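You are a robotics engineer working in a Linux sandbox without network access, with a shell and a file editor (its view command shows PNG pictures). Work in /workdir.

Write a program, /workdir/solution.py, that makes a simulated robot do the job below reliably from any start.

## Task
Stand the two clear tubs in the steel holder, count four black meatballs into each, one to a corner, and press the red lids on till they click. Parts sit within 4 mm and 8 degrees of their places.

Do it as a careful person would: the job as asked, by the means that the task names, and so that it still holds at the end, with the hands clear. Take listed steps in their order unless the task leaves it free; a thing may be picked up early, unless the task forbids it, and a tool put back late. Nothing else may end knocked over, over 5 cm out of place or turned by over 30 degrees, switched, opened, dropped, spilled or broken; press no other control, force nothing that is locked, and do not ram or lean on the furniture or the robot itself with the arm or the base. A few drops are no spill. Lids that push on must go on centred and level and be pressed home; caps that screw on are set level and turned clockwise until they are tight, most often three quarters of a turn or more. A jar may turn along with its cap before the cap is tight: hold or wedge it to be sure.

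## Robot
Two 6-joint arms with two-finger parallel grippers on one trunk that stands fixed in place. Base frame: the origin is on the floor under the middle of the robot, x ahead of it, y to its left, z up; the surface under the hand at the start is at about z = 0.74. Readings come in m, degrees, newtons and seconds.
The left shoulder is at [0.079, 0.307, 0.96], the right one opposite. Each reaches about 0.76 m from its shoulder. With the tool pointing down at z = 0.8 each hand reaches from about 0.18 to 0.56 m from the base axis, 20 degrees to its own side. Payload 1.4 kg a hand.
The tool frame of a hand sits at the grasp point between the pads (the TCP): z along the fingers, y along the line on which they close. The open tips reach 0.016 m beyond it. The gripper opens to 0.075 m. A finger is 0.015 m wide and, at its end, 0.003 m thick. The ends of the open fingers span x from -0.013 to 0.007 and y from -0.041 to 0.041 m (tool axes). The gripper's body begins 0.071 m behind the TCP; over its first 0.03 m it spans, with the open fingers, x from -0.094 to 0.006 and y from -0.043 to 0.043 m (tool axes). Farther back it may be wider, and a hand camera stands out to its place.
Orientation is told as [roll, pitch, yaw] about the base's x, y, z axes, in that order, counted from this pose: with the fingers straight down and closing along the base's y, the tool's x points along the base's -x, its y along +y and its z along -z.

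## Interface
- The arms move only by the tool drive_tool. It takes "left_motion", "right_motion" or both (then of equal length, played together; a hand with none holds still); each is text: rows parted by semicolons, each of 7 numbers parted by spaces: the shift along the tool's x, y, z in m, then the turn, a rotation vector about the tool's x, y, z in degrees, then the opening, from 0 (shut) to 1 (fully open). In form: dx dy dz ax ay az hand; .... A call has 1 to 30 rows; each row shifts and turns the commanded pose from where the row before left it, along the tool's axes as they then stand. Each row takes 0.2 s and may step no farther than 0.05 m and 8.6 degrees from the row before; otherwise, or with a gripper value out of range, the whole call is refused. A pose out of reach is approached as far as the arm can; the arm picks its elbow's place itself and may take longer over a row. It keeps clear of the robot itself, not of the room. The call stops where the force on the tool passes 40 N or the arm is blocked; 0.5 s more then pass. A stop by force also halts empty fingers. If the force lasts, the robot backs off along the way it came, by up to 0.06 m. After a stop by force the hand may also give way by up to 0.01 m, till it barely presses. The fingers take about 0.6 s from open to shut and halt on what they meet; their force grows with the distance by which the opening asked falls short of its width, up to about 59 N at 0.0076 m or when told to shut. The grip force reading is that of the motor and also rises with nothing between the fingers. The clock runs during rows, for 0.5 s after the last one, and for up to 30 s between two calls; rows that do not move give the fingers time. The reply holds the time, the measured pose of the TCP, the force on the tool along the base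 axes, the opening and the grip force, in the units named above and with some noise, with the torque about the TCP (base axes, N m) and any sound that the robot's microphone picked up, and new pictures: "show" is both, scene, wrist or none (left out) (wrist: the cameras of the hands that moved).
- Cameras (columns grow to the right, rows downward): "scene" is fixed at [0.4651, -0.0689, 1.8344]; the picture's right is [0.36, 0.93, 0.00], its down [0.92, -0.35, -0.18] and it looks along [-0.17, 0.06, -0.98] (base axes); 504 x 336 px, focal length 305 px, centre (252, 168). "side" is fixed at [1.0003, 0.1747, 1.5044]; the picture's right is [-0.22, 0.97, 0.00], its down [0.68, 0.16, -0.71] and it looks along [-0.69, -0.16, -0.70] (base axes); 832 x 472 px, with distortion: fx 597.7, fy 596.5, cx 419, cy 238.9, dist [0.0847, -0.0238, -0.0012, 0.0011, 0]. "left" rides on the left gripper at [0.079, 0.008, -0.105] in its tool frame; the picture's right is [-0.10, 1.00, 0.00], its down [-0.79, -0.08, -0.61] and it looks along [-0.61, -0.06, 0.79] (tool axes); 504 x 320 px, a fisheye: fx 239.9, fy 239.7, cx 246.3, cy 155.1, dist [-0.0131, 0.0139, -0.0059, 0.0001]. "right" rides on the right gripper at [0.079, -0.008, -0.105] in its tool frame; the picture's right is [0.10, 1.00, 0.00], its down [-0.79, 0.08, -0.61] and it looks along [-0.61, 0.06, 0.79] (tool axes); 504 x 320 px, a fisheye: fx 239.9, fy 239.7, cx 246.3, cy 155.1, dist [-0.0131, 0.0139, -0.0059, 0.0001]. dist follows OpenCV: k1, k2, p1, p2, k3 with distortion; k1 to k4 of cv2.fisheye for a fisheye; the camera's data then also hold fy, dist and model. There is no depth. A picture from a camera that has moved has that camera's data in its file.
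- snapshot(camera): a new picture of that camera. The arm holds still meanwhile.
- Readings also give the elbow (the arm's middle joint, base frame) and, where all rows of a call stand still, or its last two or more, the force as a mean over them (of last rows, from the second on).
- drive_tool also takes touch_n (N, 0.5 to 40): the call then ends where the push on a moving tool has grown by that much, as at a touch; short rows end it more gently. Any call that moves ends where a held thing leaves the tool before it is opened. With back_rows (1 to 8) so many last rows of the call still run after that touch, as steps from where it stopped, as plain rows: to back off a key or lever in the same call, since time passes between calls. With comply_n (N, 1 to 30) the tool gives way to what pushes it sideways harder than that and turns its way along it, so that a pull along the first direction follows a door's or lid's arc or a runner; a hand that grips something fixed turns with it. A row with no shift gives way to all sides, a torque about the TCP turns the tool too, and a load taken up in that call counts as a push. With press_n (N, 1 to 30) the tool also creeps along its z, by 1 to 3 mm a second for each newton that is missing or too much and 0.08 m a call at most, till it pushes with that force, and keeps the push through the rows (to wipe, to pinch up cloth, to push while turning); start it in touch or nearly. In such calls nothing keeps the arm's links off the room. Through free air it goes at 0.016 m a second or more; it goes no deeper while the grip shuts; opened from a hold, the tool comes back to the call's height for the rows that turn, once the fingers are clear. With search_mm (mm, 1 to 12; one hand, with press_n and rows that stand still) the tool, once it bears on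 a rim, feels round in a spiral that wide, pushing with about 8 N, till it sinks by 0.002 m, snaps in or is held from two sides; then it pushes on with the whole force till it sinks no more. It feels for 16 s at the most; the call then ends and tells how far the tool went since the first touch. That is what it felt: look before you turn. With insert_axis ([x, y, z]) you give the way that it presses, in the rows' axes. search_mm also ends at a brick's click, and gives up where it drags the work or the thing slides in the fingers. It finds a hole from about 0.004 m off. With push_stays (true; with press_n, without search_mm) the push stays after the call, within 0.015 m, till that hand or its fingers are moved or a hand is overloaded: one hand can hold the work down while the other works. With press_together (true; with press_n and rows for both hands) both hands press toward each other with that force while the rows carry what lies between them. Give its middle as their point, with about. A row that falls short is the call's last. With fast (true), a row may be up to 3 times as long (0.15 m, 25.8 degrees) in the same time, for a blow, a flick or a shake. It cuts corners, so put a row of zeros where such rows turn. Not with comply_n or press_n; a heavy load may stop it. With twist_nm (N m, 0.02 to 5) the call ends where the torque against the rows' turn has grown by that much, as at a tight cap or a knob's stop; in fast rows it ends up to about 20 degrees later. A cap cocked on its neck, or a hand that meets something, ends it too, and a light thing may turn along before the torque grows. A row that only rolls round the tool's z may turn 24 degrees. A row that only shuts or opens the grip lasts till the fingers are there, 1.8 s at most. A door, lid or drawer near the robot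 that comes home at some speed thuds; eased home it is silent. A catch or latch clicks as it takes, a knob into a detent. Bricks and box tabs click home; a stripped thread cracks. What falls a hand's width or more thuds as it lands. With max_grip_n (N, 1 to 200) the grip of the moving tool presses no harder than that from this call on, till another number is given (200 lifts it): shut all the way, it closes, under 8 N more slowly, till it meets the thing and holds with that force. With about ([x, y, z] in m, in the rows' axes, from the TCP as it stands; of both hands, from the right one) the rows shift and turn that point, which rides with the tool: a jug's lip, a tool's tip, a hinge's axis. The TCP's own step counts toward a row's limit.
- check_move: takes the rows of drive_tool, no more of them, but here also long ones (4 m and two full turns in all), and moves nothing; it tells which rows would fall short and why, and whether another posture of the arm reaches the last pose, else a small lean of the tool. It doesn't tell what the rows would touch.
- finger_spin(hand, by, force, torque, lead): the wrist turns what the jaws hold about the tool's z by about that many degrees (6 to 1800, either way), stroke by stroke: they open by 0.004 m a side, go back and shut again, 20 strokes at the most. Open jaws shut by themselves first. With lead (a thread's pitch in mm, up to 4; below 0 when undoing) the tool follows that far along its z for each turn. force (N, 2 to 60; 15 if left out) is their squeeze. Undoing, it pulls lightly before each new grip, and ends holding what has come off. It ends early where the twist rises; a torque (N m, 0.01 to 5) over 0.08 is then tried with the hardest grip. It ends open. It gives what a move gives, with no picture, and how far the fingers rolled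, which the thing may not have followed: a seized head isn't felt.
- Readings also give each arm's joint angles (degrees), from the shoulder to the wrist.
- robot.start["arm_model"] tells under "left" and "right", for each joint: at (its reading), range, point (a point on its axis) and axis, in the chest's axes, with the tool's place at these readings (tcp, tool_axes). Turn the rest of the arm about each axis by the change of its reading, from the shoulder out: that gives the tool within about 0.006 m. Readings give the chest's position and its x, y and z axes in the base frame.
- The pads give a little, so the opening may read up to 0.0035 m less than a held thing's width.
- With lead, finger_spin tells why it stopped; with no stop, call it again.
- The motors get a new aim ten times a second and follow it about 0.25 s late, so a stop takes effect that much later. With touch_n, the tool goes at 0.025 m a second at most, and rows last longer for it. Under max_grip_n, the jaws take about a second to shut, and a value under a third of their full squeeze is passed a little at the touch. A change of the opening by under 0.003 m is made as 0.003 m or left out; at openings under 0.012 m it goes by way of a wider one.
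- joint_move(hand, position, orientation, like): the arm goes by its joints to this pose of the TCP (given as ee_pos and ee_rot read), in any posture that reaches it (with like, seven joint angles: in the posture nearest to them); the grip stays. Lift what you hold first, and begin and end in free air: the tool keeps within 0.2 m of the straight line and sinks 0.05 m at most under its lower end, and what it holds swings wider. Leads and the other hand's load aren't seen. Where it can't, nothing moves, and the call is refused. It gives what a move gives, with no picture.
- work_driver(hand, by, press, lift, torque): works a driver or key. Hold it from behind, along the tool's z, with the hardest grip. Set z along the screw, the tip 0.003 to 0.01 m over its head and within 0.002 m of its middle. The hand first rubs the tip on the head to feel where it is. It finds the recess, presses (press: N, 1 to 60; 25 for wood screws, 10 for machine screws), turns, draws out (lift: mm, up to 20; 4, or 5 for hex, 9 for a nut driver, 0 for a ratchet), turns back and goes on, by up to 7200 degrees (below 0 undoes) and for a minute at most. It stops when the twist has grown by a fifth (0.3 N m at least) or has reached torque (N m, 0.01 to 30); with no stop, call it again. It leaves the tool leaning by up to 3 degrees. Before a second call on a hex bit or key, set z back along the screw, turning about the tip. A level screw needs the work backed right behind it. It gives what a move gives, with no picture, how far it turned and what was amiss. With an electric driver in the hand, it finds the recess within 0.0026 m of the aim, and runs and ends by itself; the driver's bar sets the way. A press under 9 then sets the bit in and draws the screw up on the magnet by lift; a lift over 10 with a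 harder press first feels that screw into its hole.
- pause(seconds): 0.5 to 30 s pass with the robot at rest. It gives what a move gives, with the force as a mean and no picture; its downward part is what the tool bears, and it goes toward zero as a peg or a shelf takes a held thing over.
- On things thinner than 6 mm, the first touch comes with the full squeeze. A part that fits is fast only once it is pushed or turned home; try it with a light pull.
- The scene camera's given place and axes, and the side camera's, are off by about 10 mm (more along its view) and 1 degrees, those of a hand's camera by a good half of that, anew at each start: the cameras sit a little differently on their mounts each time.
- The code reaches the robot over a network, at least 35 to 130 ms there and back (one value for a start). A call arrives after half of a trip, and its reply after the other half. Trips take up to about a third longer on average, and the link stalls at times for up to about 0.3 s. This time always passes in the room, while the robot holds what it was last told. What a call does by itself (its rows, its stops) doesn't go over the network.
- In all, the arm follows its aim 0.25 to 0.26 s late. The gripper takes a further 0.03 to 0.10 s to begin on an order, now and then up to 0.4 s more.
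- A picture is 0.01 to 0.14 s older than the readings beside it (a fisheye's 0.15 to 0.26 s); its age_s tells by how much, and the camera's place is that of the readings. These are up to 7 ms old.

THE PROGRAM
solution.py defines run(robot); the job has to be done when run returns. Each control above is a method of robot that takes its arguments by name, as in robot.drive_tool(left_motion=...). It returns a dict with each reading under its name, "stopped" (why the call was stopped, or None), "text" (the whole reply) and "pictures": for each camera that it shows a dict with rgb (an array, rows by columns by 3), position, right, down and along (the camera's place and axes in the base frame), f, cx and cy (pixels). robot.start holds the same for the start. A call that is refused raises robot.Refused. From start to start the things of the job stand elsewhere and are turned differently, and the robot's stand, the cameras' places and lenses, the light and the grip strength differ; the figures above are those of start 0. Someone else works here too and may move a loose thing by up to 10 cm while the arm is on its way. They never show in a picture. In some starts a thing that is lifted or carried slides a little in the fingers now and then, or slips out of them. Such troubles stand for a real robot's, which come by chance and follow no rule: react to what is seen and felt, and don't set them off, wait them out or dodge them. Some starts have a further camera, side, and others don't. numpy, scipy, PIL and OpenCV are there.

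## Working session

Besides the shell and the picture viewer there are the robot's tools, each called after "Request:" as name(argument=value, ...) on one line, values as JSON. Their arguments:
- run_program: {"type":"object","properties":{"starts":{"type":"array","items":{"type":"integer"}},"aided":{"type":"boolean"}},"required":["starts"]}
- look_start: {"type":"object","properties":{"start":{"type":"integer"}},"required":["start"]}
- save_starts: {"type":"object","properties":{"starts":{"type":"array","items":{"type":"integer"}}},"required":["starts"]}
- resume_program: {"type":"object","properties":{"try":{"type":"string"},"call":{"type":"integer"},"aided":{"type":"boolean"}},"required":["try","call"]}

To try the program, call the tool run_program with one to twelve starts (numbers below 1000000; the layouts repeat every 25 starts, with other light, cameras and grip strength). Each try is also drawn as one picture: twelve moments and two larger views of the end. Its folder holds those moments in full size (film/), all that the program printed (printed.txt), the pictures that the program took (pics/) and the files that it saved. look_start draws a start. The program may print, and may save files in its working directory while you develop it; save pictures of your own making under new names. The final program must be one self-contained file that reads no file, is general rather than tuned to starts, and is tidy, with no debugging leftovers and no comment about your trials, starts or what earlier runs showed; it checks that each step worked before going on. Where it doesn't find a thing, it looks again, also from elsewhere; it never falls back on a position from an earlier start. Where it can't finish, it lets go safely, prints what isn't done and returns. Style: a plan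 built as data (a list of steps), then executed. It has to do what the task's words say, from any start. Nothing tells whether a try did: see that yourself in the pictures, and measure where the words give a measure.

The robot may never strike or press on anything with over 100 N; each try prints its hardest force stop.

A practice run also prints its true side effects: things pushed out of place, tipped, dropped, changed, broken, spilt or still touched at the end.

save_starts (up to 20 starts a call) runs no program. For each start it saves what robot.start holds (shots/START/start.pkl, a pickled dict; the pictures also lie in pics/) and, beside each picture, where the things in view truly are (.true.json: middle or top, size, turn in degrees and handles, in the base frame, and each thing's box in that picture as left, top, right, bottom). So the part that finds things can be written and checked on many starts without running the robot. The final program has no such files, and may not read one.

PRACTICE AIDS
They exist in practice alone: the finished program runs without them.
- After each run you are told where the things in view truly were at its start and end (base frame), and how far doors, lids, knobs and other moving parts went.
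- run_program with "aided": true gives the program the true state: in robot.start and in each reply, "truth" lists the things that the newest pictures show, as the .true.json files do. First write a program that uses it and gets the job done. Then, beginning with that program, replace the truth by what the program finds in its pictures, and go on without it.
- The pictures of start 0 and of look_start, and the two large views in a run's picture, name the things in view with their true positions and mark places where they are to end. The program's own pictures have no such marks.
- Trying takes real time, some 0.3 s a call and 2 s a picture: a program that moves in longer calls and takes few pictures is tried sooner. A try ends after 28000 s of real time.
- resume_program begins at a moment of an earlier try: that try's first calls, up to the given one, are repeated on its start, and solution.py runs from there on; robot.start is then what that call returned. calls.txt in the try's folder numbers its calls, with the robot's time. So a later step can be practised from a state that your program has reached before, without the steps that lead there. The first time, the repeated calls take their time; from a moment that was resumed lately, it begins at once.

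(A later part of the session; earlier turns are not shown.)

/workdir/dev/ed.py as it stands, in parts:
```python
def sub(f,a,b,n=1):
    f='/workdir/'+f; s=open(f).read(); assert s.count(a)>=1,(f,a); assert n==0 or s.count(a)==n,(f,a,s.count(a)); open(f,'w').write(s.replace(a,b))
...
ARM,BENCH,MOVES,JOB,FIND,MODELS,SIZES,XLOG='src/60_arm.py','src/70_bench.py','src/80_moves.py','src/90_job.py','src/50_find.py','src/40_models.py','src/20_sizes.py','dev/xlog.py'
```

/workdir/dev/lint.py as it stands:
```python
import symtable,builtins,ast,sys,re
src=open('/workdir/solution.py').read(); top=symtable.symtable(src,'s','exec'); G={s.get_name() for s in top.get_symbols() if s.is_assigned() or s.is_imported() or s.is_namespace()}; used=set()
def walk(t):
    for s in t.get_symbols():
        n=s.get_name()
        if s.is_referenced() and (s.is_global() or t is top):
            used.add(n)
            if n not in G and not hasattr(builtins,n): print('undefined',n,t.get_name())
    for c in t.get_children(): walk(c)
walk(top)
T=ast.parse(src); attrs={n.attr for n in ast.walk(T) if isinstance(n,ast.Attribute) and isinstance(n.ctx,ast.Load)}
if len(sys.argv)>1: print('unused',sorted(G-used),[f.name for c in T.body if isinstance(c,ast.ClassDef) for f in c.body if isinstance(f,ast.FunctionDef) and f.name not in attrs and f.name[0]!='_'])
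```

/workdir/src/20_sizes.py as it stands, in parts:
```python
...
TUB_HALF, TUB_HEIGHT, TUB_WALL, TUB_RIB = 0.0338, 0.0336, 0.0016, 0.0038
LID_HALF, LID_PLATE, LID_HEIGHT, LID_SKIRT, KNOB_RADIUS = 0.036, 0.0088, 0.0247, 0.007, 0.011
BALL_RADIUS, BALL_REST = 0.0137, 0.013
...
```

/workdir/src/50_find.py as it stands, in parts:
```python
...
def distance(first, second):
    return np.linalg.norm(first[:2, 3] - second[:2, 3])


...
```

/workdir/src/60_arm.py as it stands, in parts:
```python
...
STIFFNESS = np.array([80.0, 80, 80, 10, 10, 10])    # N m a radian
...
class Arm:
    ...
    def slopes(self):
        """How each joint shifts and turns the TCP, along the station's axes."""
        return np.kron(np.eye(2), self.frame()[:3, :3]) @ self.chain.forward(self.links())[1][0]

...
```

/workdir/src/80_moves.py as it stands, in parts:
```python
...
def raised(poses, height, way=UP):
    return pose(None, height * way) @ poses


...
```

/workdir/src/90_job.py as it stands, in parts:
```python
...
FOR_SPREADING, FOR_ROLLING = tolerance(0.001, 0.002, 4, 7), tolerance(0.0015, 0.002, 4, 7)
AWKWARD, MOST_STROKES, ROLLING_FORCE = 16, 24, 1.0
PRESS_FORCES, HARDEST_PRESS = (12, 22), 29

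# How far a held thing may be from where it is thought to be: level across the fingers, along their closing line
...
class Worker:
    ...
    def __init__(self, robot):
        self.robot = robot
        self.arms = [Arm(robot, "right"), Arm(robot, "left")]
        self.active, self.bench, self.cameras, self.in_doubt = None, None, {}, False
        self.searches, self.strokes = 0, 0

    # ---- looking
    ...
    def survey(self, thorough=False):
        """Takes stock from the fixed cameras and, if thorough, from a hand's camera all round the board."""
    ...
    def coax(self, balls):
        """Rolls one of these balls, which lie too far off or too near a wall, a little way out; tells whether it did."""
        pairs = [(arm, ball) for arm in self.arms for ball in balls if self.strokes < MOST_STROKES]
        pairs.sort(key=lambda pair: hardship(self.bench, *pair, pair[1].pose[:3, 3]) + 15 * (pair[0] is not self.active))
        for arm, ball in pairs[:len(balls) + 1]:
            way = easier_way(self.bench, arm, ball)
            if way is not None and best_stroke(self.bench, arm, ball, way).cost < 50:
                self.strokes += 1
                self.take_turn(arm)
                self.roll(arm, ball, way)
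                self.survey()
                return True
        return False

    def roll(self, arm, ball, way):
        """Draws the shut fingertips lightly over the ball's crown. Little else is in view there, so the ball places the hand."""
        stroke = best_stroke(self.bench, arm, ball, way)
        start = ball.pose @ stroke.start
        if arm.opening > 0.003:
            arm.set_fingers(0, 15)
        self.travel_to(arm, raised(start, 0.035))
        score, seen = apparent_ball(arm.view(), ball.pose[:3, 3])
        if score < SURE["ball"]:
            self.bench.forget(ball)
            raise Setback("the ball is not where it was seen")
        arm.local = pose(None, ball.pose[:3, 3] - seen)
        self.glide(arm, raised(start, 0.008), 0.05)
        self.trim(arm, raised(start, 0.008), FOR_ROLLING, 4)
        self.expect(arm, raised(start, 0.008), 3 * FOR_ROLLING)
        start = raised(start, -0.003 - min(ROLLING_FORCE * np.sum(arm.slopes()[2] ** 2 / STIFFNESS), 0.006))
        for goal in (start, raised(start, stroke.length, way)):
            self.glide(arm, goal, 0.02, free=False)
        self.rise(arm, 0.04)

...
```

```bash
cd /workdir; cat src/80*; cat dev/xlog.py; cat dev/ed.py
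```

```text
# ---------------------------------------------------------------- choosing grasps and ways

# How a kind is taken: the height of the grip on it, the openings to come with, the squeeze, the width that it then
# has, in how many turns it can be taken, and how far the hand must rise till the fingertips are clear of it.
Handling = namedtuple("Handling", "height openings force width turns clear")
HANDLING = {"tub": Handling(0.0215, (FULL_OPENING,), 12, 0.0655, 4, 0.024),
            "lid": Handling(0.019, (0.042,), 30, 0.021, 12, 0.018),
            "ball": Handling(0.0015, (0.043, 0.037), 5, 0.0275, 24, 0.026)}
Grasp = namedtuple("Grasp", "cost arm thing hold opening")
Stroke = namedtuple("Stroke", "cost start length")

# A tub or lid is set on its place as by feel: it comes down beside it with one corner low, is drawn in till that
# corner catches, and is then levelled. Each stage: the shift toward the low corner, the tilt in degrees, the height.
HOOKING = {"tub": ((-0.004, 7, 0.021), (-0.004, 7, 0.013), (0.006, 7, 0.013), (0.006, 5, 0.004), (0.0035, 0, -0.003)),
           "lid": ((0.0045, 8, 0.013), (0.0045, 8, 0.003), (-0.007, 8, 0.003), (-0.008, 0, -0.005))}

GRIP_POINT = np.array([-0.001, 0, 0.0095])      # the spot between the pads that bears a thing, in tool axes
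VIEW_POINT = np.array([0.024, 0, 0.07])         # a spot that the hand's camera sees well, in front of the fingers
PITCHES = np.radians([-20, -10, 0, 10, 20, 28, 35, 41, 46, 50])
STEEP_LEAN = 31 * DEG                           # beyond it the camera cannot tell how deep a ball sits in the fingers
ROLLED_TO = 45 * DEG                            # how far past a ball's top the fingertips go as they roll it
HOVER = 0.055
PARKED = np.radians([-45, 5, 90, 85, 90, 0])


def hand_poses(point, tool_point, turns=24):
    """Tool poses, in many turns and leans, that bring a point of the tool to this point."""
    rots = [turn([0, 0, 2 * np.pi * k / turns]) @ turn([0, -pitch, 0]) @ TOOL_DOWN for k in range(turns) for pitch in PITCHES]
    return np.array([pose(rot, point - rot @ tool_point) for rot in rots])


def raised(poses, height, way=UP):
    return pose(None, height * way) @ poses


def load_spheres(arm):
    """Spheres (x, y, z, radius) in tool axes that enclose what the hand holds."""
    if not arm.held:
        return []
    if arm.held.kind == "ball":
        return [(*arm.hold[:3, 3], BALL_RADIUS)]
    ticks = np.linspace(-1, 1, 4) * (HALF_SIZES[arm.held.kind] - 0.005)
    return [(*apply(arm.hold, [x, y, 0.008]), 0.008) for x in ticks for y in ticks]


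def pose_costs(bench, arm, goals, opening, without=None, wanted=0.008, load=(), rise=0.0):
    """How awkward each tool pose is, come to from this far above it, and its link angles.

    Awkward are things close by, a leaning hand, joints near their ends and an elbow too straight for fine moves.
    """
    links, room = arm.reach(goals)
    elbow = links[:, 2].copy()
    if rise and (room > 0).any():
        higher, room_there = arm.reach(raised(goals[room > 0], rise))
        elbow[room > 0] = np.minimum(elbow[room > 0], higher[:, 2])
        room[room > 0] = np.minimum(room[room > 0], room_there)
    costs, fine = np.full(len(goals), np.inf), room > 0.5 * DEG
    if fine.any():
        hard, soft = bench.gaps(*arm.spheres(links[fine], opening, load), without)
        crowded = (np.maximum(wanted - hard, 0) / wanted * 2) ** 2 + np.maximum(wanted / 4 - hard, 0) / 0.0002
        costs[fine] = (crowded.sum(1) + (np.maximum(wanted + 0.004 - soft, 0) / 0.008) ** 2
                       + (np.maximum(12 * DEG - room[fine], 0) / (4 * DEG)) ** 2 + (lean_of(goals[fine]) / (25 * DEG)) ** 2
                       + (np.maximum(48 * DEG + arm.errors[2] - elbow[fine], 0) / (5.5 * DEG)) ** 2)
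        for shunned in arm.shunned:
            costs += 5 * np.exp(-np.sum(((links - shunned) / (14 * DEG)) ** 2, axis=1))
    return costs, links


def way_costs(start, ends):
    return np.abs(ends - start) @ np.array([0.3, 0.3, 0.3, 0.3, 1.0, 0.5])


def drop_poses(arm, cell, rim, opening, centre):
    """Tool poses that hold a ball's centre over the cell with the fingertips just above the rim."""
    goals = hand_poses(cell, centre)
    spheres = np.array(hand_spheres(opening, arm.mount[:3, 3]))
    tips = spheres[spheres[:, 2] > 0]
    goals[:, 2, 3] = rim + 0.004 - (goals[:, 2, :3] @ tips[:, :3].T - tips[:, 3]).min(1)
    return goals


def tipping_cost(angle):
    """A ball that comes down tipped from the side it lay on rolls off its place."""
    return 12 * np.tanh((angle / (14 * DEG)) ** 2)


def drop_costs(bench, arm, cell):
    """For each pitch at which a ball is taken: how awkward it is to drop it into the cell."""
    goals = drop_poses(arm, cell, cell[2] - TUB_WALL - BALL_REST + TUB_HEIGHT, 0.036, GRIP_POINT)
    costs = pose_costs(bench, arm, goals, 0.036, wanted=0.004, rise=0.02)[0].reshape(-1, len(PITCHES)).min(0)
    return np.where(PITCHES > STEEP_LEAN, 5, (costs + tipping_cost(PITCHES[:, None] - PITCHES)).min(1))


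def spread_poses(pocket, corner):
    """Tool poses with the shut fingertips amid a tub's balls, such that they open along the corner's diagonal."""
    spots = [pocket.cell(shift * unit(np.array([corner[1], -corner[0]]))) + 0.008 * UP for shift in (-0.002, -0.001, 0, 0.001, 0.002)]
    turns = [turn([0, 0, yaw_of(pocket.tub.pose) + np.arctan2(corner[1], corner[0]) + side * np.pi / 2]) for side in (1, -1)]
    leans = [turn([roll * DEG, -pitch * DEG, 0]) @ TOOL_DOWN for roll in (-24, -12, 0, 12, 24) for pitch in (-25, -12, 0, 12, 25)]
    return np.array([pose(a @ b, spot) @ pose(None, [0, 0, -0.011]) for spot in spots for a in turns for b in leans])


def spread_opening(arm, tool, centre):
    """The opening at which a finger of the tool in this pose has pushed a ball's centre as far as this point."""
    openings, local = np.arange(0.0105, 0.019, 0.0005), apply(inverse(tool), centre)
    spheres = np.array([hand_spheres(opening, arm.mount[:3, 3]) for opening in openings])
    gaps = (np.linalg.norm(spheres[..., :3] - local, axis=-1) - spheres[..., 3]).min(1)
    return openings[np.abs(gaps - BALL_RADIUS).argmin()]


def grasps(bench, arm, things, target):
    """The best way for the arm to take each of the things at each opening, so that it can also set it on the target."""
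    kind = things[0].kind
    handling = HANDLING[kind]
    holds = hand_poses(handling.height * UP, GRIP_POINT, handling.turns)
    later = np.tile(drop_costs(bench, arm, target[:3, 3]), handling.turns) if kind == "ball" else 0
    shut = [sphere for sphere in hand_spheres(handling.width, arm.mount[:3, 3]) if sphere[2] > 0.01]
    for thing in things:
        for opening in handling.openings:
            costs, links = pose_costs(bench, arm, thing.pose @ holds, opening, thing, load=shut, rise=HOVER)
            costs += later + way_costs(arm.links(), links) + (opening < handling.openings[0])
            fine = np.isfinite(costs)
            if kind != "ball" and fine.any():
                ends, there = zip(*(pose_costs(bench, arm, end @ holds[fine], opening, thing, rise=0.03)
                                    for end in quarters(target)))
                costs[fine] += np.min(np.array(ends) + way_costs(links[fine], np.array(there)), axis=0)
            yield Grasp(costs.min() + 8 * max(0.85 - thing.score, 0), arm, thing, holds[costs.argmin()], opening)


def hardship(bench, arm, ball, centre):
    """How hard the ball would be to take if it lay with its centre there."""
    handling, outward = HANDLING["ball"], centre - arm.shoulder()
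    goals = hand_poses(centre + handling.height * UP, GRIP_POINT)
    costs = pose_costs(bench, arm, goals[goals[:, :3, 2] @ (outward * [1, 1, 0]) >= 0], handling.openings[-1], ball)[0]
    return min(costs.min(), 50) + 400 * max(np.linalg.norm(outward[:2]) - 0.56, 0)


def easier_way(bench, arm, ball):
    """The way in which the ball is free to roll to where it is easier to take; None if there is none."""
    centre, lengths = ball.pose[:3, 3], np.arange(19) * 0.005
    options = [(hardship(bench, arm, ball, centre), None)]
    for angle in np.arange(24) * np.pi / 12:
        way = np.array([np.cos(angle), np.sin(angle), 0])
        path = centre + np.outer(lengths, way)
        gaps, levels = bench.gaps(path[:, None] + 0.004 * UP, BALL_RADIUS, ball)[0].min(1), ground(path, bench.holder)
        free = np.cumprod((gaps > min(gaps[0], 0.003) - 0.0004) & (levels == levels[0])).sum()
        options += [(hardship(bench, arm, ball, path[k]) + 200 * lengths[k], way) for k in (4, 8, 13, 18) if k < free]
    return min(options, key=lambda option: option[0])[1]


def crown_poses(arm, spot):
    """Tool poses with the lowest part of the shut fingertips at the spot. Rolled on its side, the hand reaches farthest."""
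    outward = turn([0, 0, np.arctan2(*(spot - arm.shoulder())[1::-1])])
    rots = np.array([outward @ turn([0, 0, swing * DEG]) @ turn([0, -lean * DEG, 0]) @ TOOL_DOWN @ turn([0, 0, roll * DEG])
                     for swing in (-12, 0, 12) for lean in (0, 20, 35, 45, 52, 56, 60, 63) for roll in range(-105, 106, 15)])
    tips = square(0, 0, FINGER_FRONT[0, 0], FINGER_FRONT[0, 1], FINGER_FRONT[0, 2]) @ rots.transpose(0, 2, 1)
    shares = np.exp(-tips[..., 2:] / 0.004)
    return np.array([pose(rot, spot - tip) for rot, tip in zip(rots, (tips * shares).sum(1) / shares.sum(1))])


def best_stroke(bench, arm, ball, way):
    """The best stroke over the ball's crown that rolls it this way; its first tool pose is given from the ball's centre."""
    centre, options = ball.pose[:3, 3], []
    for first in np.radians([-25, -10, 5, 20]):
        goals = crown_poses(arm, centre + BALL_RADIUS * (np.sin(first) * way + np.cos(first) * UP))
        length = BALL_RADIUS * (ROLLED_TO - first + np.sin(ROLLED_TO) - np.sin(first))
        costs = sum(pose_costs(bench, arm, raised(goals, gone, way), 0, ball, 0.006)[0] for gone in (0, length))
        options.append(Stroke(costs.min() + 20 * first, pose(None, -centre) @ goals[costs.argmin()], length))
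    return min(options, key=lambda stroke: stroke.cost)


def hooked(target, end, way, stage):
    """The pose of a load that is to end at end on the target, at a stage of being hooked on by the corner that lies this way."""
    shift, tilt, height = stage
    return target @ pose(turn(tilt * DEG * unit(np.cross(UP, way))), shift * way + height * UP) @ inverse(target) @ end


def lean_of(tools):
    return np.arccos(np.clip(-tools[..., 2, 2], -1, 1))


def free_spots(bench, thing):
    """Level poses on the board, for a ball also in the tray, in which the thing could be laid down."""
    spots = field((*BOARD[:2], 0.2), 0.03).reshape(-1, 3)
    apart = np.minimum(outside(TRAY, spots), outside(PLATE, apply(inverse(bench.holder), spots)))
    free = (apart > 0.035) & (outside(BOARD, spots) < -0.022)
    if thing.kind == "ball":
        free |= outside(TRAY, spots) < -0.028
        spots[:, 2] = ground(spots, bench.holder) + BALL_REST
    return np.array([flat(*spot, yaw) for spot in spots[free] for yaw in np.arange(12) * np.pi / 6])


def route(bench, arm, end):
    """The postures, from the present one to the end, between which even arcs keep the arm and its load clear."""
    start, load = arm.links(), load_spheres(arm)
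    ends = arm.tools([start, end])

    def gap(postures):
        hard, soft = bench.gaps(*arm.spheres(postures, arm.opening, load), arm.held)
        return np.minimum(hard.min(1), soft + 0.004)

    routes, at_ends = [[start, end]], gap([start, end])
    for lift in (0.005, 0.025, 0.05, 0.09, 0.14):
        top = ends[:, 2, 3].max() + lift
        tops = [arm.lifted(links, top - at[2, 3]) for at, links in zip(ends, (start, end))]
        routes += [[start, tops[0], end], [start, tops[1], end], [start, *tops, end]]
    best = None
    for postures in routes:
        samples = np.concatenate([np.linspace(a, b, 3 + int(np.abs(b - a).max() / (2.5 * DEG))) for a, b in zip(postures, postures[1:])])
        gone = np.linalg.norm(arm.tools(samples)[:, None, :3, 3] - ends[:, :3, 3], axis=-1)
        wanted = np.minimum((at_ends - 0.003 + 0.25 * gone).min(1), 0.018 if arm.ready else 0.04)
        lack = (wanted - gap(samples)).max()
        if lack <= 0:
            return postures
        best = min(best or (lack, postures), (lack, postures), key=lambda pair: pair[0])
    return best[1]




import pickle, traceback, time, builtins
LOG=[]; LOOKS=[]; OUT=open('notes.txt','w')
U=np.array([1e3,1e3,1e3,57.3,57.3,57.3])
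np.set_printoptions(precision=1,suppress=True,linewidth=250)
def note(*a): builtins.print('[%d]'%(len(LOG)-1),*a,file=OUT,flush=True)
def print(*a): note('PRINT',*a); builtins.print(*[str(x)[:90] for x in a])
NAMES={'tub':'portion','lid':'lid','ball':'ball'}
class Rec:
    def __init__(s,r): s.seen={}; s._r=r; s.start=r.start; s.Refused=r.Refused; s.truth=[]; s.F=None; LOG.append(('start',{},r.start)); s.see(r.start)
    def see(s,r):
        if r.get('truth'):
            s.watch(r['truth'])
            s.truth=r['truth']; h=[t for t in s.truth if 'holder' in t['name']]
            if h and s.F is None:
                k=np.round((np.array(h[0]['centre'][:2])-[.4293,-.0472])/.035355); s.F=flat(*(np.array([.4293,-.0472])+k*.035355),.75,-135*DEG)
    def watch(s,T):
        old=s.seen
        for t in T:
            if 'holder' in t['name'] or 'shirt' in t['name'] or 'board' in t['name']:
                o=old.get(t['name']); c=np.array(t['centre'])
                if o is None or np.abs(o-c).max()>.0025:
                    old[t['name']]=c
                    if o is not None: note('MOVED',t['name'],(c-o)*1e3,t.get('yaw'))
    def local(s): return [(t['name'],apply(inverse(s.F),t['centre']),t.get('yaw',0)+135,t.get('tilt',0)) for t in s.truth] if s.F is not None else []
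    def err(s,kind,where):
        c=apply(where,[0,0,{'tub':.0168,'lid':.0123,'ball':0}[kind]]); T=[t for t in s.local() if NAMES[kind] in t[0]]
        if not T: return ''
        t=min(T,key=lambda t:np.linalg.norm(t[1]-c))
        return 'err %s'%((c-t[1])*1e3)+('' if kind=='ball' else ' yaw %.1f tilt %.1f/%d'%(wrap(yaw_of(where)/DEG-t[2],90),tilt_of(where)/DEG,t[3]))
    def __getattr__(s,n):
        def f(**k):
            r=getattr(s._r,n)(**k); LOG.append((n,k,r)); s.see(r)
            extra=[l for l in r.get('text','').split('\n') if l and not l.startswith(('left_','right_','clock','chest','stops so far','left joints','right joints','taken'))]
            if extra or r.get('stopped'): note('   >>',r.get('stopped'),extra)
            return r
        return f
def after(cls,name,fn):
    old=getattr(cls,name)
    def new(self,*a,**k):
        n=len(LOG); out=old(self,*a,**k); fn(self,out,len(LOG)-n,*a,**k); return out
    setattr(cls,name,new)
def before(cls,name,fn):
    old=getattr(cls,name)
    def new(self,*a,**k): fn(self,*a,**k); return old(self,*a,**k)
    setattr(cls,name,new)
def mm(p): return (np.asarray(p)[:3,3]*1e3).round().astype(int).tolist()
R=None; LAST={}
def _look(w,view,n,arm,*a,**k):
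    f=LAST.get('fit')
    note('look',arm.hand[0],'%.2f/%d'%(f.support,f.count) if f else 'UNPLACED','local',six_of(inverse(arm.pose)@inverse(arm.local)@arm.pose)*U,('held '+R.err(arm.held.kind,arm.pose@arm.hold)+' in %s'%(six_of(arm.hold)[:3]*1e3)) if arm.held else '')
    LOOKS.append(dict(call=len(LOG)-1,hand=arm.hand,pose=view.pose,doubt=view.doubt,placed=view.placed,mount=arm.mount,opening=arm.opening,held=arm.held and arm.held.kind,hold=arm.hold,truth=R.local(),holder=w.bench.holder,tool=arm.pose,tubs=[p.tub and p.tub.pose for p in w.bench.pockets],things=[(t.kind,t.pose,t.score) for t in w.bench.things()]))
after(Worker,'look',_look)
after(Bench,'register',lambda b,out,n,view:LAST.update(fit=out))
after(Bench,'refresh',lambda b,out,n,view,target,span,kinds:note('  shown',['%s %.2f %s'%(t.kind,t.score,R.err(t.kind,t.pose)) if t is target else '%s%s'%(t.kind,mm(t.pose)[:2]) for t in out]))
after(Bench,'take_stock',lambda b,out,n,*a:note('stock',['%s%s%.2f'%(t.kind,mm(t.pose)[:2],t.score) for t in b.loose]))
after(Worker,'trim',lambda w,out,n,arm,goal,*a:note('  trim',n,out,arm.miss(goal)*U))
after(Worker,'glide',lambda w,out,n,arm,goal,*a,**k:note('  glide',arm.miss(goal)*U,'F',arm.force))
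after(Worker,'travel',lambda w,out,n,arm,end,**k:note('  travel',n,mm(arm.pose),(end-arm.links())/DEG))
def _grasp(w,g,n,things,arms,target):
    if g:
        t=g.thing.pose@g.hold; note('grasp',g.arm.hand,g.thing.kind,mm(g.thing.pose),'cost %.1f open %d lean %d yaw %d'%(g.cost,g.opening*1e3,np.arccos(-t[2,2])/DEG,np.arctan2(t[1,1],t[0,1])/DEG))
    else: note('no grasp',len(things))
after(Worker,'best_grasp',_grasp)
after(Arm,'set_fingers',lambda a,out,n,opening,*x,**k:note('  fingers %.1f -> %.1f %.1fN'%(opening*1e3,a.opening*1e3,a.reply[a.hand+'_grasp_force'])))
after(Arm,'find_mount',lambda a,out,n:note('mount',out))
after(Arm,'push',lambda a,out,n,goal,force,*x:note('  push',force,'miss',a.miss(goal)*U,'F',a.force))
after(Worker,'inspect',lambda w,out,n,arm,p,*a:note('inspect',p.tub and R.err('tub',p.tub.pose),[((v.pose[:2,3]-p.tub.pose[:2,3])*1e3).round(1).tolist() for v in p.balls.values()],p.tub and [((t[1]-p.tub.pose[:3,3])*1e3).round().astype(int).tolist() for t in R.local() if 'ball' in t[0] and np.linalg.norm(t[1][:2]-p.tub.pose[:2,3])<.045]))
before(Worker,'do',lambda w,step:note('=====',step.text,'cpu %d'%time.process_time()))
after(Worker,'hook',lambda w,out,n,arm,t:note('hooked',out[0][:2],(inverse(t)@arm.pose@arm.hold)[:3,3]*1e3))
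after(Bench,'see_tub',lambda b,out,n,views,p:note('see_tub',bool(p.tub),np.array([100*b.fit(v,'tub',b.seat(p),spread(.001,.0005,.5,1)).support for v in views])))
after(Arm,'press',lambda a,out,n,force:note('  press',force,out,'F',a.force))
def _tb(ball):
    T=[t for t in R.local() if 'ball' in t[0]]
    return (min(T,key=lambda t:np.linalg.norm(t[1]-ball.pose[:3,3]))[1]*1e3) if T else ''
before(Worker,'roll',lambda w,arm,ball,way:note('ROLL',arm.hand,ball.pose[:3,3]*1e3,'way',way,'true',_tb(ball)))
after(Worker,'roll',lambda w,out,n,arm,ball,way:note('ROLLED',arm.local[:3,3]*1e3))
_run=run
def run(robot):
    global R
    R=Rec(robot)
    try: _run(R)
    except Exception: note(traceback.format_exc()); raise
    finally: pickle.dump((LOG,LOOKS),open('log.pkl','wb'))
def sub(f,a,b,n=1):
    f='/workdir/'+f; s=open(f).read(); assert s.count(a)>=1,(f,a); assert n==0 or s.count(a)==n,(f,a,s.count(a)); open(f,'w').write(s.replace(a,b))
def between(f,a,b,new):
    f='/workdir/'+f; s=open(f).read(); i=s.index(a); j=s.index(b,i) if b else len(s); open(f,'w').write(s[:i]+new+s[j:])
ARM,BENCH,MOVES,JOB,FIND,MODELS,SIZES,XLOG='src/60_arm.py','src/70_bench.py','src/80_moves.py','src/90_job.py','src/50_find.py','src/40_models.py','src/20_sizes.py','dev/xlog.py'
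```

```bash
cd /workdir; for d in runs/0*; do echo -n "$d: "; ls $d/pics 2>/dev/null | grep -c side; done | tr '\n' ';'; echo; ls shots | tr '\n' ' '; du -sh runs shots; df -h . | tail -1; python dev/lint.py 1
```

```text
runs/003_start6: 4;runs/004_start1: 4;runs/004_start16: 4;runs/004_start7: 4;runs/005_start16: 66;runs/006_start16: 2;runs/006_start7: 2;runs/007_start16: 2;runs/008_start16: 6;runs/010_start101: 14;runs/010_start113: 22;runs/011_start100: 2;runs/012_start102: 10;runs/012_start103: 2;runs/012_start126: 14;runs/012_start138: 8;runs/013_start102: 0;runs/014_start102: 6;runs/014_start103: 6;runs/014_start138: 8;runs/014_start204: 6;runs/014_start205: 10;runs/014_start209: 6;runs/015_start301: 6;runs/015_start306: 6;runs/015_start308: 6;runs/015_start310: 6;runs/015_start312: 6;runs/015_start324: 6;runs/016_start320: 6;runs/016_start333: 6;runs/016_start335: 6;runs/017_start307: 6;runs/017_start313: 14;runs/017_start321: 6;runs/018_start411: 10;runs/018_start423: 10;runs/019_start436: 42;runs/019_start438: 12;runs/019_start440: 18;runs/019_start448: 38;
0 1 10 11 12 13 14 15 16 17 18 19 2 20 21 22 23 24 3 4 5 6 7 8 9 2.9G	runs
94M	shots
/dev/vda        252G  4.6G   77G   6% /
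unused ['LID_SKIRT'] ['fill', 'spread', 'close', 'find_bench']
```

Request:
save_starts(starts=[514,517,518,519,522,1039,2042,3043,40044,500047,77714,88817,999918,123419,654322,31,57,83,266,791])

```text
shots/514: start.pkl, pics/000_scene.true.json, pics/000_right.true.json, pics/000_left.true.json, pics/000_side.true.json
shots/517: start.pkl, pics/000_scene.true.json, pics/000_right.true.json, pics/000_left.true.json, pics/000_side.true.json
shots/518: start.pkl, pics/000_scene.true.json, pics/000_right.true.json, pics/000_left.true.json, pics/000_side.true.json
shots/519: start.pkl, pics/000_scene.true.json, pics/000_right.true.json, pics/000_left.true.json, pics/000_side.true.json
shots/522: start.pkl, pics/000_scene.true.json, pics/000_right.true.json, pics/000_left.true.json, pics/000_side.true.json
shots/1039: start.pkl, pics/000_scene.true.json, pics/000_right.true.json, pics/000_left.true.json, pics/000_side.true.json
shots/2042: start.pkl, pics/000_scene.true.json, pics/000_right.true.json, pics/000_left.true.json, pics/000_side.true.json
shots/3043: start.pkl, pics/000_scene.true.json, pics/000_right.true.json, pics/000_left.true.json, pics/000_side.true.json
shots/40044: start.pkl, pics/000_scene.true.json, pics/000_right.true.json, pics/000_left.true.json, pics/000_side.true.json
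shots/500047: start.pkl, pics/000_scene.true.json, pics/000_right.true.json, pics/000_left.true.json, pics/000_side.true.json
shots/77714: start.pkl, pics/000_scene.true.json, pics/000_right.true.json, pics/000_left.true.json, pics/000_side.true.json
shots/88817: start.pkl, pics/000_scene.true.json, pics/000_right.true.json, pics/000_left.true.json, pics/000_side.true.json
shots/999918: start.pkl, pics/000_scene.true.json, pics/000_right.true.json, pics/000_left.true.json, pics/000_side.true.json
shots/123419: start.pkl, pics/000_scene.true.json, pics/000_right.true.json, pics/000_left.true.json, pics/000_side.true.json
shots/654322: start.pkl, pics/000_scene.true.json, pics/000_right.true.json, pics/000_left.true.json, pics/000_side.true.json
shots/31: start.pkl, pics/000_scene.true.json, pics/000_right.true.json, pics/000_left.true.json, pics/000_side.true.json
shots/57: start.pkl, pics/000_scene.true.json, pics/000_right.true.json, pics/000_left.true.json, pics/000_side.true.json
shots/83: start.pkl, pics/000_scene.true.json, pics/000_right.true.json, pics/000_left.true.json, pics/000_side.true.json
shots/266: start.pkl, pics/000_scene.true.json, pics/000_right.true.json, pics/000_left.true.json, pics/000_side.true.json
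shots/791: start.pkl, pics/000_scene.true.json, pics/000_right.true.json, pics/000_left.true.json, pics/000_side.true.json
```

```bash
cd /workdir/dev; cat > /tmp/e1.py <<'EOF'
from ed import *
sub(SIZES,"LID_HALF, LID_PLATE, LID_HEIGHT, LID_SKIRT, KNOB_RADIUS = 0.036, 0.0088, 0.0247, 0.007, 0.011","LID_HALF, LID_PLATE, LID_HEIGHT, KNOB_RADIUS = 0.036, 0.0088, 0.0247, 0.011")
sub(JOB,"""AWKWARD, MOST_STROKES, ROLLING_FORCE = 16, 24, 1.0
PRESS_FORCES, HARDEST_PRESS = (12, 22), 29
""","""AWKWARD = 16                                    # the cost of a grasp beyond which the ball is first rolled nearer
MOST_STROKES, ROLLING_FORCE = 24, 1.0           # for rolling one ball
PRESS_FORCES, HARDEST_PRESS = (12, 22), 29      # on a lid, one after the other till it clicks
""")
sub(JOB,"""        self.searches, self.strokes = 0, 0
""","""        self.searches, self.strokes, self.vain_strokes = 0, 0, 0
""")
sub(JOB,"""                self.roll(arm, ball, way)
                self.survey()
""","""                self.roll(arm, ball, way)
                self.survey()
                stayed = any(distance(ball.pose, other.pose) < 0.004 for other in self.bench.loose)
                self.vain_strokes = min(self.vain_strokes + 1, 3) if stayed else 0
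""")
sub(JOB,"""        start = raised(start, -0.003 - min(ROLLING_FORCE * np.sum(arm.slopes()[2] ** 2 / STIFFNESS), 0.006))
""","""        give = min(ROLLING_FORCE * np.sum(arm.slopes()[2] ** 2 / STIFFNESS), 0.006)
        start = raised(start, -0.003 - give - 0.0015 * self.vain_strokes)
""")
EOF
PYTHONPATH=. python /tmp/e1.py
cat > xnoside.py <<'EOF'

_run_side=run
class NoSide:
    def __init__(s,r):
        s._r=r; s.Refused=r.Refused; s.start=dict(r.start); s.start['pictures']={k:v for k,v in r.start['pictures'].items() if k!='side'}
    def __getattr__(s,n): return getattr(s._r,n)
def run(robot): _run_side(NoSide(robot))
EOF
cd ..; dev/mk dev/xlog.py; OMP_NUM_THREADS=1 python dev/smoke.py '008*' 60 2>&1 | tail -5; dev/mk dev/xlog.py dev/xnoside.py
```

```text
stand tub 1 in the holder: the tub caught on the holder
stand tub 2 in the holder: the tub caught on the holder
cut
```

Request:
run_program(starts=[514,517,518,519,522], aided=true)

```text
start 514: the program ran to its end; ended at 533 s after 215 calls; force stops 0; side effects: none; picture: runs/021_start514/film.png
truly, at the start (base frame, m): portion tub middle [0.409, -0.033, 0.767], turned -73.0 degrees; boiled meatball middle [0.59, -0.217, 0.764], turned -10.0 degrees; boiled meatball middle [0.58, -0.103, 0.751], turned 87.0 degrees; boiled meatball middle [0.613, -0.344, 0.753], turned -136.0 degrees; boiled meatball middle [0.459, -0.311, 0.764], turned -42.0 degrees; portion tub middle [0.286, -0.117, 0.767], turned 60.0 degrees; boiled meatball middle [0.642, -0.284, 0.753], turned 37.0 degrees; boiled meatball middle [0.514, -0.258, 0.764], turned -56.0 degrees; boiled meatball middle [0.41, -0.388, 0.763], turned -14.0 degrees; boiled meatball middle [0.494, -0.343, 0.764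], turned -33.0 degrees; tub lid middle [0.257, -0.245, 0.762], turned -135.0 degrees; tub lid middle [0.349, -0.337, 0.762], turned -135.0 degrees; tub holder middle [0.429, -0.189, 0.759], turned -135.0 degrees; grey work board middle [0.407, -0.223, 0.753], turned -135.0 degrees; red t-shirt middle [0.632, 0.007, 0.784], its own corners (two of the hem, then the upper outer ends) [[0.572, -0.066, 0.743], [0.626, 0.027, 0.742], [0.667, -0.142, 0.752], [0.541, 0.0, 0.741]], the middle of its top edge [0.733, 0.062, 0.745], 12% lying open
truly, at the end (base frame, m): portion tub middle [0.402, -0.228, 0.775], turned -135.0 degrees; boiled meatball middle [0.38, -0.229, 0.773], turned -10.0 degrees; boiled meatball middle [0.402, -0.208, 0.771], turned 85.0 degrees; boiled meatball middle [0.427, -0.23, 0.773], turned -125.0 degrees; boiled meatball middle [0.469, -0.185, 0.773], turned -28.0 degrees; portion tub middle [0.47, -0.16, 0.775], turned 45.0 degrees; boiled meatball middle [0.4, -0.25, 0.773], turned 37.0 degrees; boiled meatball middle [0.493, -0.16, 0.773], turned -47.0 degrees; boiled meatball middle [0.47, -0.137, 0.773], turned 21.0 degrees; boiled meatball middle [0.448, -0.163, 0.773], turned -3.0 degrees; tub lid middle [0.402, -0.228, 0.798], turned -135.0 degrees; tub lid middle [0.47, -0.16, 0.798], turned -135.0 degrees; grey work board middle [0.407, -0.223, 0.753], turned -135.0 degrees; tub holder middle [0.429, -0.189, 0.759], turned -135.0 degrees

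start 517: the program ran to its end; ended at 691 s after 267 calls; force stops 0; side effects: none; picture: runs/021_start517/film.png
truly, at the start (base frame, m): portion tub middle [0.424, 0.139, 0.767], turned -155.0 degrees; boiled meatball middle [0.455, -0.163, 0.764], turned -59.0 degrees; boiled meatball middle [0.558, 0.004, 0.763], turned -116.0 degrees; boiled meatball middle [0.495, -0.134, 0.764], turned -97.0 degrees; boiled meatball middle [0.323, 0.127, 0.753], turned -104.0 degrees; portion tub middle [0.308, 0.003, 0.767], turned -135.0 degrees; boiled meatball middle [0.657, -0.159, 0.751], turned 2.0 degrees; boiled meatball middle [0.579, -0.055, 0.764], turned 83.0 degrees; boiled meatball middle [0.426, -0.236, 0.763], turned -19.0 degrees; boiled meatball middle [0.494, -0.201, 0.764], turned -33.0 degrees; tub lid middle [0.273, -0.143, 0.762], turned 130.0 degrees; tub lid middle [0.349, -0.196, 0.762], turned -135.0 degrees; tub holder middle [0.429, -0.047, 0.759], turned -135.0 degrees; grey work board middle [0.407, -0.081, 0.753], turned -135.0 degrees; red t-shirt middle [0.632, 0.148, 0.784], its own corners (two of the hem, then the upper outer ends) [[0.572, 0.076, 0.743], [0.626, 0.169, 0.742], [0.667, 0.0, 0.752], [0.541, 0.141, 0.741]], the middle of its top edge [0.733, 0.203, 0.745], 12% lying open
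truly, at the end (base frame, m): portion tub middle [0.401, -0.086, 0.775], turned 135.0 degrees; boiled meatball middle [0.424, -0.087, 0.773], turned -59.0 degrees; boiled meatball middle [0.402, -0.111, 0.773], turned -127.0 degrees; boiled meatball middle [0.492, -0.02, 0.773], turned -156.0 degrees; boiled meatball middle [0.444, -0.021, 0.773], turned -116.0 degrees; portion tub middle [0.469, -0.021, 0.775], turned -135.0 degrees; boiled meatball middle [0.399, -0.064, 0.773], turned 17.0 degrees; boiled meatball middle [0.378, -0.087, 0.773], turned 99.0 degrees; boiled meatball middle [0.468, -0.041, 0.773], turned 11.0 degrees; boiled meatball middle [0.468, 0.0, 0.773], turned 11.0 degrees; tub lid middle [0.469, -0.021, 0.798], turned -134.0 degrees; tub lid middle [0.401, -0.086, 0.798], turned -135.0 degrees
press the lid onto tub 2: the lid is not where it was seen

start 518: the program ran to its end; ended at 518 s after 205 calls; force stops 0; side effects: none; picture: runs/021_start518/film.png
truly, at the start (base frame, m): portion tub middle [0.421, -0.025, 0.767], turned -135.0 degrees; boiled meatball middle [0.58, -0.064, 0.752], turned 141.0 degrees; boiled meatball middle [0.567, -0.209, 0.764], turned 6.0 degrees; boiled meatball middle [0.489, 0.002, 0.763], turned -163.0 degrees; boiled meatball middle [0.494, -0.275, 0.764], turned -42.0 degrees; portion tub middle [0.343, -0.103, 0.767], turned -135.0 degrees; boiled meatball middle [0.552, -0.007, 0.753], turned -79.0 degrees; boiled meatball middle [0.599, -0.237, 0.764], turned 78.0 degrees; boiled meatball middle [0.564, -0.274, 0.764], turned -167.0 degrees; boiled meatball middle [0.452, -0.386, 0.763], turned 76.0 degrees; tub lid middle [0.292, -0.21, 0.762], turned -135.0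 degrees; tub lid middle [0.384, -0.317, 0.762], turned 55.0 degrees; grey work board middle [0.442, -0.187, 0.753], turned -135.0 degrees; tub holder middle [0.465, -0.153, 0.759], turned -135.0 degrees
truly, at the end (base frame, m): portion tub middle [0.505, -0.125, 0.775], turned -135.0 degrees; boiled meatball middle [0.438, -0.215, 0.772], turned 124.0 degrees; boiled meatball middle [0.459, -0.194, 0.773], turned 6.0 degrees; boiled meatball middle [0.506, -0.148, 0.773], turned -180.0 degrees; boiled meatball middle [0.482, -0.128, 0.773], turned -28.0 degrees; portion tub middle [0.437, -0.193, 0.775], turned -135.0 degrees; boiled meatball middle [0.438, -0.171, 0.773], turned -93.0 degrees; boiled meatball middle [0.416, -0.193, 0.773], turned 93.0 degrees; boiled meatball middle [0.527, -0.124, 0.773], turned -151.0 degrees; boiled meatball middle [0.506, -0.105, 0.773], turned 61.0 degrees; tub lid middle [0.505, -0.125, 0.798], turned -135.0 degrees; tub lid middle [0.437, -0.193, 0.798], turned 45.0 degrees

start 519: the program ran to its end; ended at 648 s after 252 calls; force stops 0; side effects: none; picture: runs/021_start519/film.png
truly, at the start (base frame, m): portion tub middle [0.402, 0.107, 0.767], turned -137.0 degrees; boiled meatball middle [0.527, -0.08, 0.764], turned -128.0 degrees; boiled meatball middle [0.5, 0.095, 0.753], turned -25.0 degrees; boiled meatball middle [0.495, -0.134, 0.764], turned -96.0 degrees; boiled meatball middle [0.459, -0.169, 0.764], turned -42.0 degrees; portion tub middle [0.308, 0.004, 0.767], turned -135.0 degrees; boiled meatball middle [0.599, -0.094, 0.764], turned 158.0 degrees; boiled meatball middle [0.563, -0.131, 0.764], turned 78.0 degrees; boiled meatball middle [0.421, -0.252,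 0.763], turned 150.0 degrees; boiled meatball middle [0.562, 0.058, 0.753], turned -46.0 degrees; tub lid middle [0.27, -0.107, 0.762], turned 136.0 degrees; tub lid middle [0.349, -0.196, 0.762], turned -135.0 degrees; grey work board middle [0.407, -0.081, 0.753], turned -135.0 degrees; tub holder middle [0.429, -0.047, 0.759], turned -135.0 degrees; red t-shirt middle [0.632, 0.148, 0.784], its own corners (two of the hem, then the upper outer ends) [[0.572, 0.076, 0.743], [0.626, 0.169, 0.742], [0.667, 0.0, 0.752], [0.541, 0.141, 0.741]], the middle of its top edge [0.733, 0.203, 0.745], 12% lying open
truly, at the end (base frame, m): portion tub middle [0.402, -0.087, 0.775], turned -135.0 degrees; boiled meatball middle [0.402, -0.106, 0.773], turned -128.0 degrees; boiled meatball middle [0.428, -0.087, 0.773], turned -54.0 degrees; boiled meatball middle [0.446, -0.016, 0.774], turned -62.0 degrees; boiled meatball middle [0.47, 0.0, 0.773], turned -12.0 degrees; portion tub middle [0.47, -0.019, 0.775], turned 45.0 degrees; boiled meatball middle [0.402, -0.065, 0.773], turned 174.0 degrees; boiled meatball middle [0.47, -0.043, 0.773], turned 77.0 degrees; boiled meatball middle [0.495, -0.02, 0.773], turned 9.0 degrees; boiled meatball middle [0.379, -0.086, 0.771], turned -49.0 degrees; tub lid middle [0.402, -0.087, 0.798], turned 135.0 degrees; tub lid middle [0.47, -0.019, 0.798], turned -135.0 degrees

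start 522: the program ran to its end; ended at 680 s after 267 calls; force stops 0; side effects: none; picture: runs/021_start522/film.png
truly, at the start (base frame, m): portion tub middle [0.421, 0.046, 0.767], turned -135.0 degrees; boiled meatball middle [0.585, 0.035, 0.753], turned -46.0 degrees; boiled meatball middle [0.567, -0.138, 0.764], turned 6.0 degrees; boiled meatball middle [0.53, -0.17, 0.764], turned -97.0 degrees; boiled meatball middle [0.467, -0.286, 0.763], turned -83.0 degrees; portion tub middle [0.343, -0.032, 0.767], turned -135.0 degrees; boiled meatball middle [0.634, -0.129, 0.764], turned 158.0 degrees; boiled meatball middle [0.598, -0.166, 0.764], turned 78.0 degrees; boiled meatball middle [0.564, -0.204, 0.764], turned -167.0 degrees; boiled meatball middle [0.529, -0.237, 0.764], turned -33.0 degrees; tub lid middle [0.301, -0.164, 0.762], turned -44.0 degrees; tub lid middle [0.406, -0.245, 0.762], turned -44.0 degrees; grey work board middle [0.442, -0.117, 0.753], turned -135.0 degrees; tub holder middle [0.465, -0.083, 0.759], turned -135.0 degrees
truly, at the end (base frame, m): portion tub middle [0.438, -0.122, 0.775], turned -135.0 degrees; boiled meatball middle [0.439, -0.144, 0.773], turned -61.0 degrees; boiled meatball middle [0.46, -0.124, 0.773], turned 26.0 degrees; boiled meatball middle [0.501, -0.075, 0.773], turned -81.0 degrees; boiled meatball middle [0.527, -0.051, 0.773], turned 155.0 degrees; portion tub middle [0.504, -0.053, 0.775], turned -135.0 degrees; boiled meatball middle [0.439, -0.097, 0.773], turned 170.0 degrees; boiled meatball middle [0.417, -0.12, 0.773], turned 94.0 degrees; boiled meatball middle [0.502, -0.032, 0.773], turned -141.0 degrees; boiled meatball middle [0.481, -0.054, 0.773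], turned -63.0 degrees; tub lid middle [0.438, -0.122, 0.798], turned -45.0 degrees; tub lid middle [0.504, -0.053, 0.798], turned -45.0 degrees
put ball 2 into tub 1: the ball is not where it was seen
put ball 3 into tub 1: the ball is not where it was seen
press the lid onto tub 1: the lid did not click
press the lid onto tub 1: the lid did not click
```

```bash
cd /workdir; for r in 519 514; do echo "--- $r"; grep -E "=====|inspect|PRINT|MOVED" runs/021_start$r/notes.txt | cut -c1-260; done
```

```text
--- 519
[0] ===== find the things cpu 0
[6] ===== stand tub 1 in the holder cpu 8
[31] inspect err [ 1.6  0.2 -0.6] yaw 0.0 tilt 0.0/0 [] []
[31] ===== stand tub 2 in the holder cpu 18
[52] inspect err [-0.3  0.6 -0.6] yaw 0.0 tilt 0.0/0 [] []
[52] ===== put ball 1 into tub 1 cpu 24
[78] inspect err [ 2.3 -0.5 -0.6] yaw 0.0 tilt 0.0/0 [[-16.0, 16.7]] [[-14, 17, 15]]
[78] ===== put ball 2 into tub 1 cpu 33
[93] inspect err [ 2.3 -0.5 -0.6] yaw 0.0 tilt 0.0/0 [[-16.5, 16.7], [9.9, -17.7]] [[10, -18, 16], [-14, 17, 15]]
[93] ===== see that 2 balls sit in the corners of tub 1 cpu 42
[104] inspect err [ 0.7  1.1 -0.6] yaw 0.0 tilt 0.0/0 [[-19.0, 16.6], [14.6, -19.8]] [[15, -21, 16], [-18, 16, 15]]
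[104] ===== put ball 3 into tub 1 cpu 43
[125] inspect err [ 0.7  1.1 -0.6] yaw 0.0 tilt 0.0/0 [[-19.0, 17.0], [14.4, -19.8], [-15.5, -15.1]] [[15, -21, 16], [-14, -15, 15], [-18, 16, 15]]
[125] ===== put ball 4 into tub 1 cpu 53
[138] inspect err [ 0.7  1.1 -0.6] yaw 0.0 tilt 0.0/0 [[-18.8, 16.9], [14.4, -19.4], [-15.2, -14.4], [15.6, 15.8]] [[15, -21, 16], [-14, -15, 15], [16, 15, 15], [-18, 16, 15]]
[138] ===== see that 4 balls sit in the corners of tub 1 cpu 61
[138] ===== put ball 1 into tub 2 cpu 61
[158] inspect err [-0.3  0.6 -0.6] yaw 0.0 tilt 0.0/0 [[-15.9, 15.0]] [[-16, 14, 15]]
[158] ===== put ball 2 into tub 2 cpu 75
[173] inspect err [-1.1 -0.1 -0.6] yaw 0.0 tilt 0.0/0 [[-14.6, 14.9], [13.2, -18.0]] [[-15, 15, 15], [12, -18, 14]]
[173] ===== see that 2 balls sit in the corners of tub 2 cpu 81
[183] inspect err [ 0.6 -0.3 -0.6] yaw 0.0 tilt 0.0/0 [[-17.9, 18.9], [15.6, -17.0]] [[-18, 19, 15], [16, -17, 13]]
[183] ===== put ball 3 into tub 2 cpu 82
[204] inspect err [ 0.6 -0.3 -0.6] yaw 0.0 tilt 0.0/0 [[-16.4, 18.6], [16.8, -17.1], [-15.9, -15.1]] [[-18, 19, 15], [-16, -15, 15], [16, -17, 13]]
[204] ===== put ball 4 into tub 2 cpu 89
[218] inspect err [ 0.6 -0.3 -0.6] yaw 0.0 tilt 0.0/0 [[-17.6, 17.6], [16.7, -17.9], [-15.0, -16.1], [14.4, 14.9]] [[13, 14, 15], [-18, 19, 15], [-16, -15, 15], [16, -17, 13]]
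[218] ===== see that 4 balls sit in the corners of tub 2 cpu 94
[218] ===== press the lid onto tub 1 cpu 94
[234] ===== press the lid onto tub 2 cpu 97
--- 514
[0] ===== find the things cpu 0
[6] ===== stand tub 1 in the holder cpu 8
[28] inspect err [ 0.5  0.5 -0.6] yaw 0.0 tilt 0.0/0 [] []
[28] ===== stand tub 2 in the holder cpu 18
[47] inspect err [-0.   0.9 -0.6] yaw 0.0 tilt 0.0/0 [] []
[47] ===== put ball 1 into tub 1 cpu 23
[60] inspect err [ 1.2 -0.2 -0.6] yaw 0.0 tilt 0.0/0 [[-17.3, 16.2]] [[-17, 16, 15]]
[60] ===== put ball 2 into tub 1 cpu 32
[74] inspect err [ 1.2 -0.2 -0.6] yaw 0.0 tilt 0.0/0 [[-17.8, 16.2], [16.2, -14.5]] [[-17, 16, 15], [16, -15, 15]]
[74] ===== see that 2 balls sit in the corners of tub 1 cpu 38
[74] ===== put ball 3 into tub 1 cpu 38
[86] inspect err [ 1.9  0.5 -0.6] yaw 0.0 tilt 0.0/0 [[-18.1, 16.0], [15.6, -14.7], [-15.9, -14.0]] [[-17, 15, 15], [-15, -14, 15], [16, -15, 15]]
[86] ===== put ball 4 into tub 1 cpu 44
[97] inspect err [ 1.9  0.5 -0.6] yaw 0.0 tilt 0.0/0 [[-18.5, 16.1], [15.6, -14.7], [-15.4, -13.9], [13.7, 14.8]] [[14, 15, 15], [-17, 15, 15], [-15, -14, 15], [16, -15, 15]]
[97] ===== see that 4 balls sit in the corners of tub 1 cpu 50
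[106] inspect err [-0.4 -0.  -0.6] yaw -1.0 tilt 0.0/0 [[-17.1, 16.1], [17.3, -14.5], [-16.6, -17.4], [17.2, 16.1]] [[18, 16, 15], [-16, 15, 15], [-17, -17, 15], [18, -15, 15]]
[106] ===== put ball 1 into tub 2 cpu 52
[122] inspect err [-0.8  0.2 -0.6] yaw 0.0 tilt 0.0/0 [[-11.5, 16.1]] [[-12, 17, 15]]
[122] ===== put ball 2 into tub 2 cpu 59
[136] inspect err [-0.   0.9 -0.6] yaw 0.0 tilt 0.0/0 [[-11.4, 16.9], [17.6, -17.2]] [[18, -17, 15], [-13, 16, 15]]
[136] ===== see that 2 balls sit in the corners of tub 2 cpu 65
[145] inspect err [ 0.9 -0.  -0.6] yaw 0.0 tilt 0.0/0 [[-15.7, 18.7], [16.0, -14.7]] [[15, -15, 15], [-17, 19, 15]]
[145] ===== put ball 3 into tub 2 cpu 66
[158] inspect err [ 0.9 -0.  -0.6] yaw 0.0 tilt 0.0/0 [[-15.1, 18.9], [15.9, -15.1], [-14.9, -13.0]] [[15, -15, 15], [-15, -14, 13], [-17, 19, 15]]
[158] ===== put ball 4 into tub 2 cpu 71
[181] inspect err [ 0.9 -0.  -0.6] yaw 0.0 tilt 0.0/0 [[-16.8, 19.4], [16.4, -15.2], [-14.2, -14.7], [16.5, 15.0]] [[15, -15, 15], [-15, -14, 13], [-17, 19, 15], [16, 14, 15]]
[181] ===== see that 4 balls sit in the corners of tub 2 cpu 75
[181] ===== press the lid onto tub 1 cpu 75
[197] ===== press the lid onto tub 2 cpu 79
```

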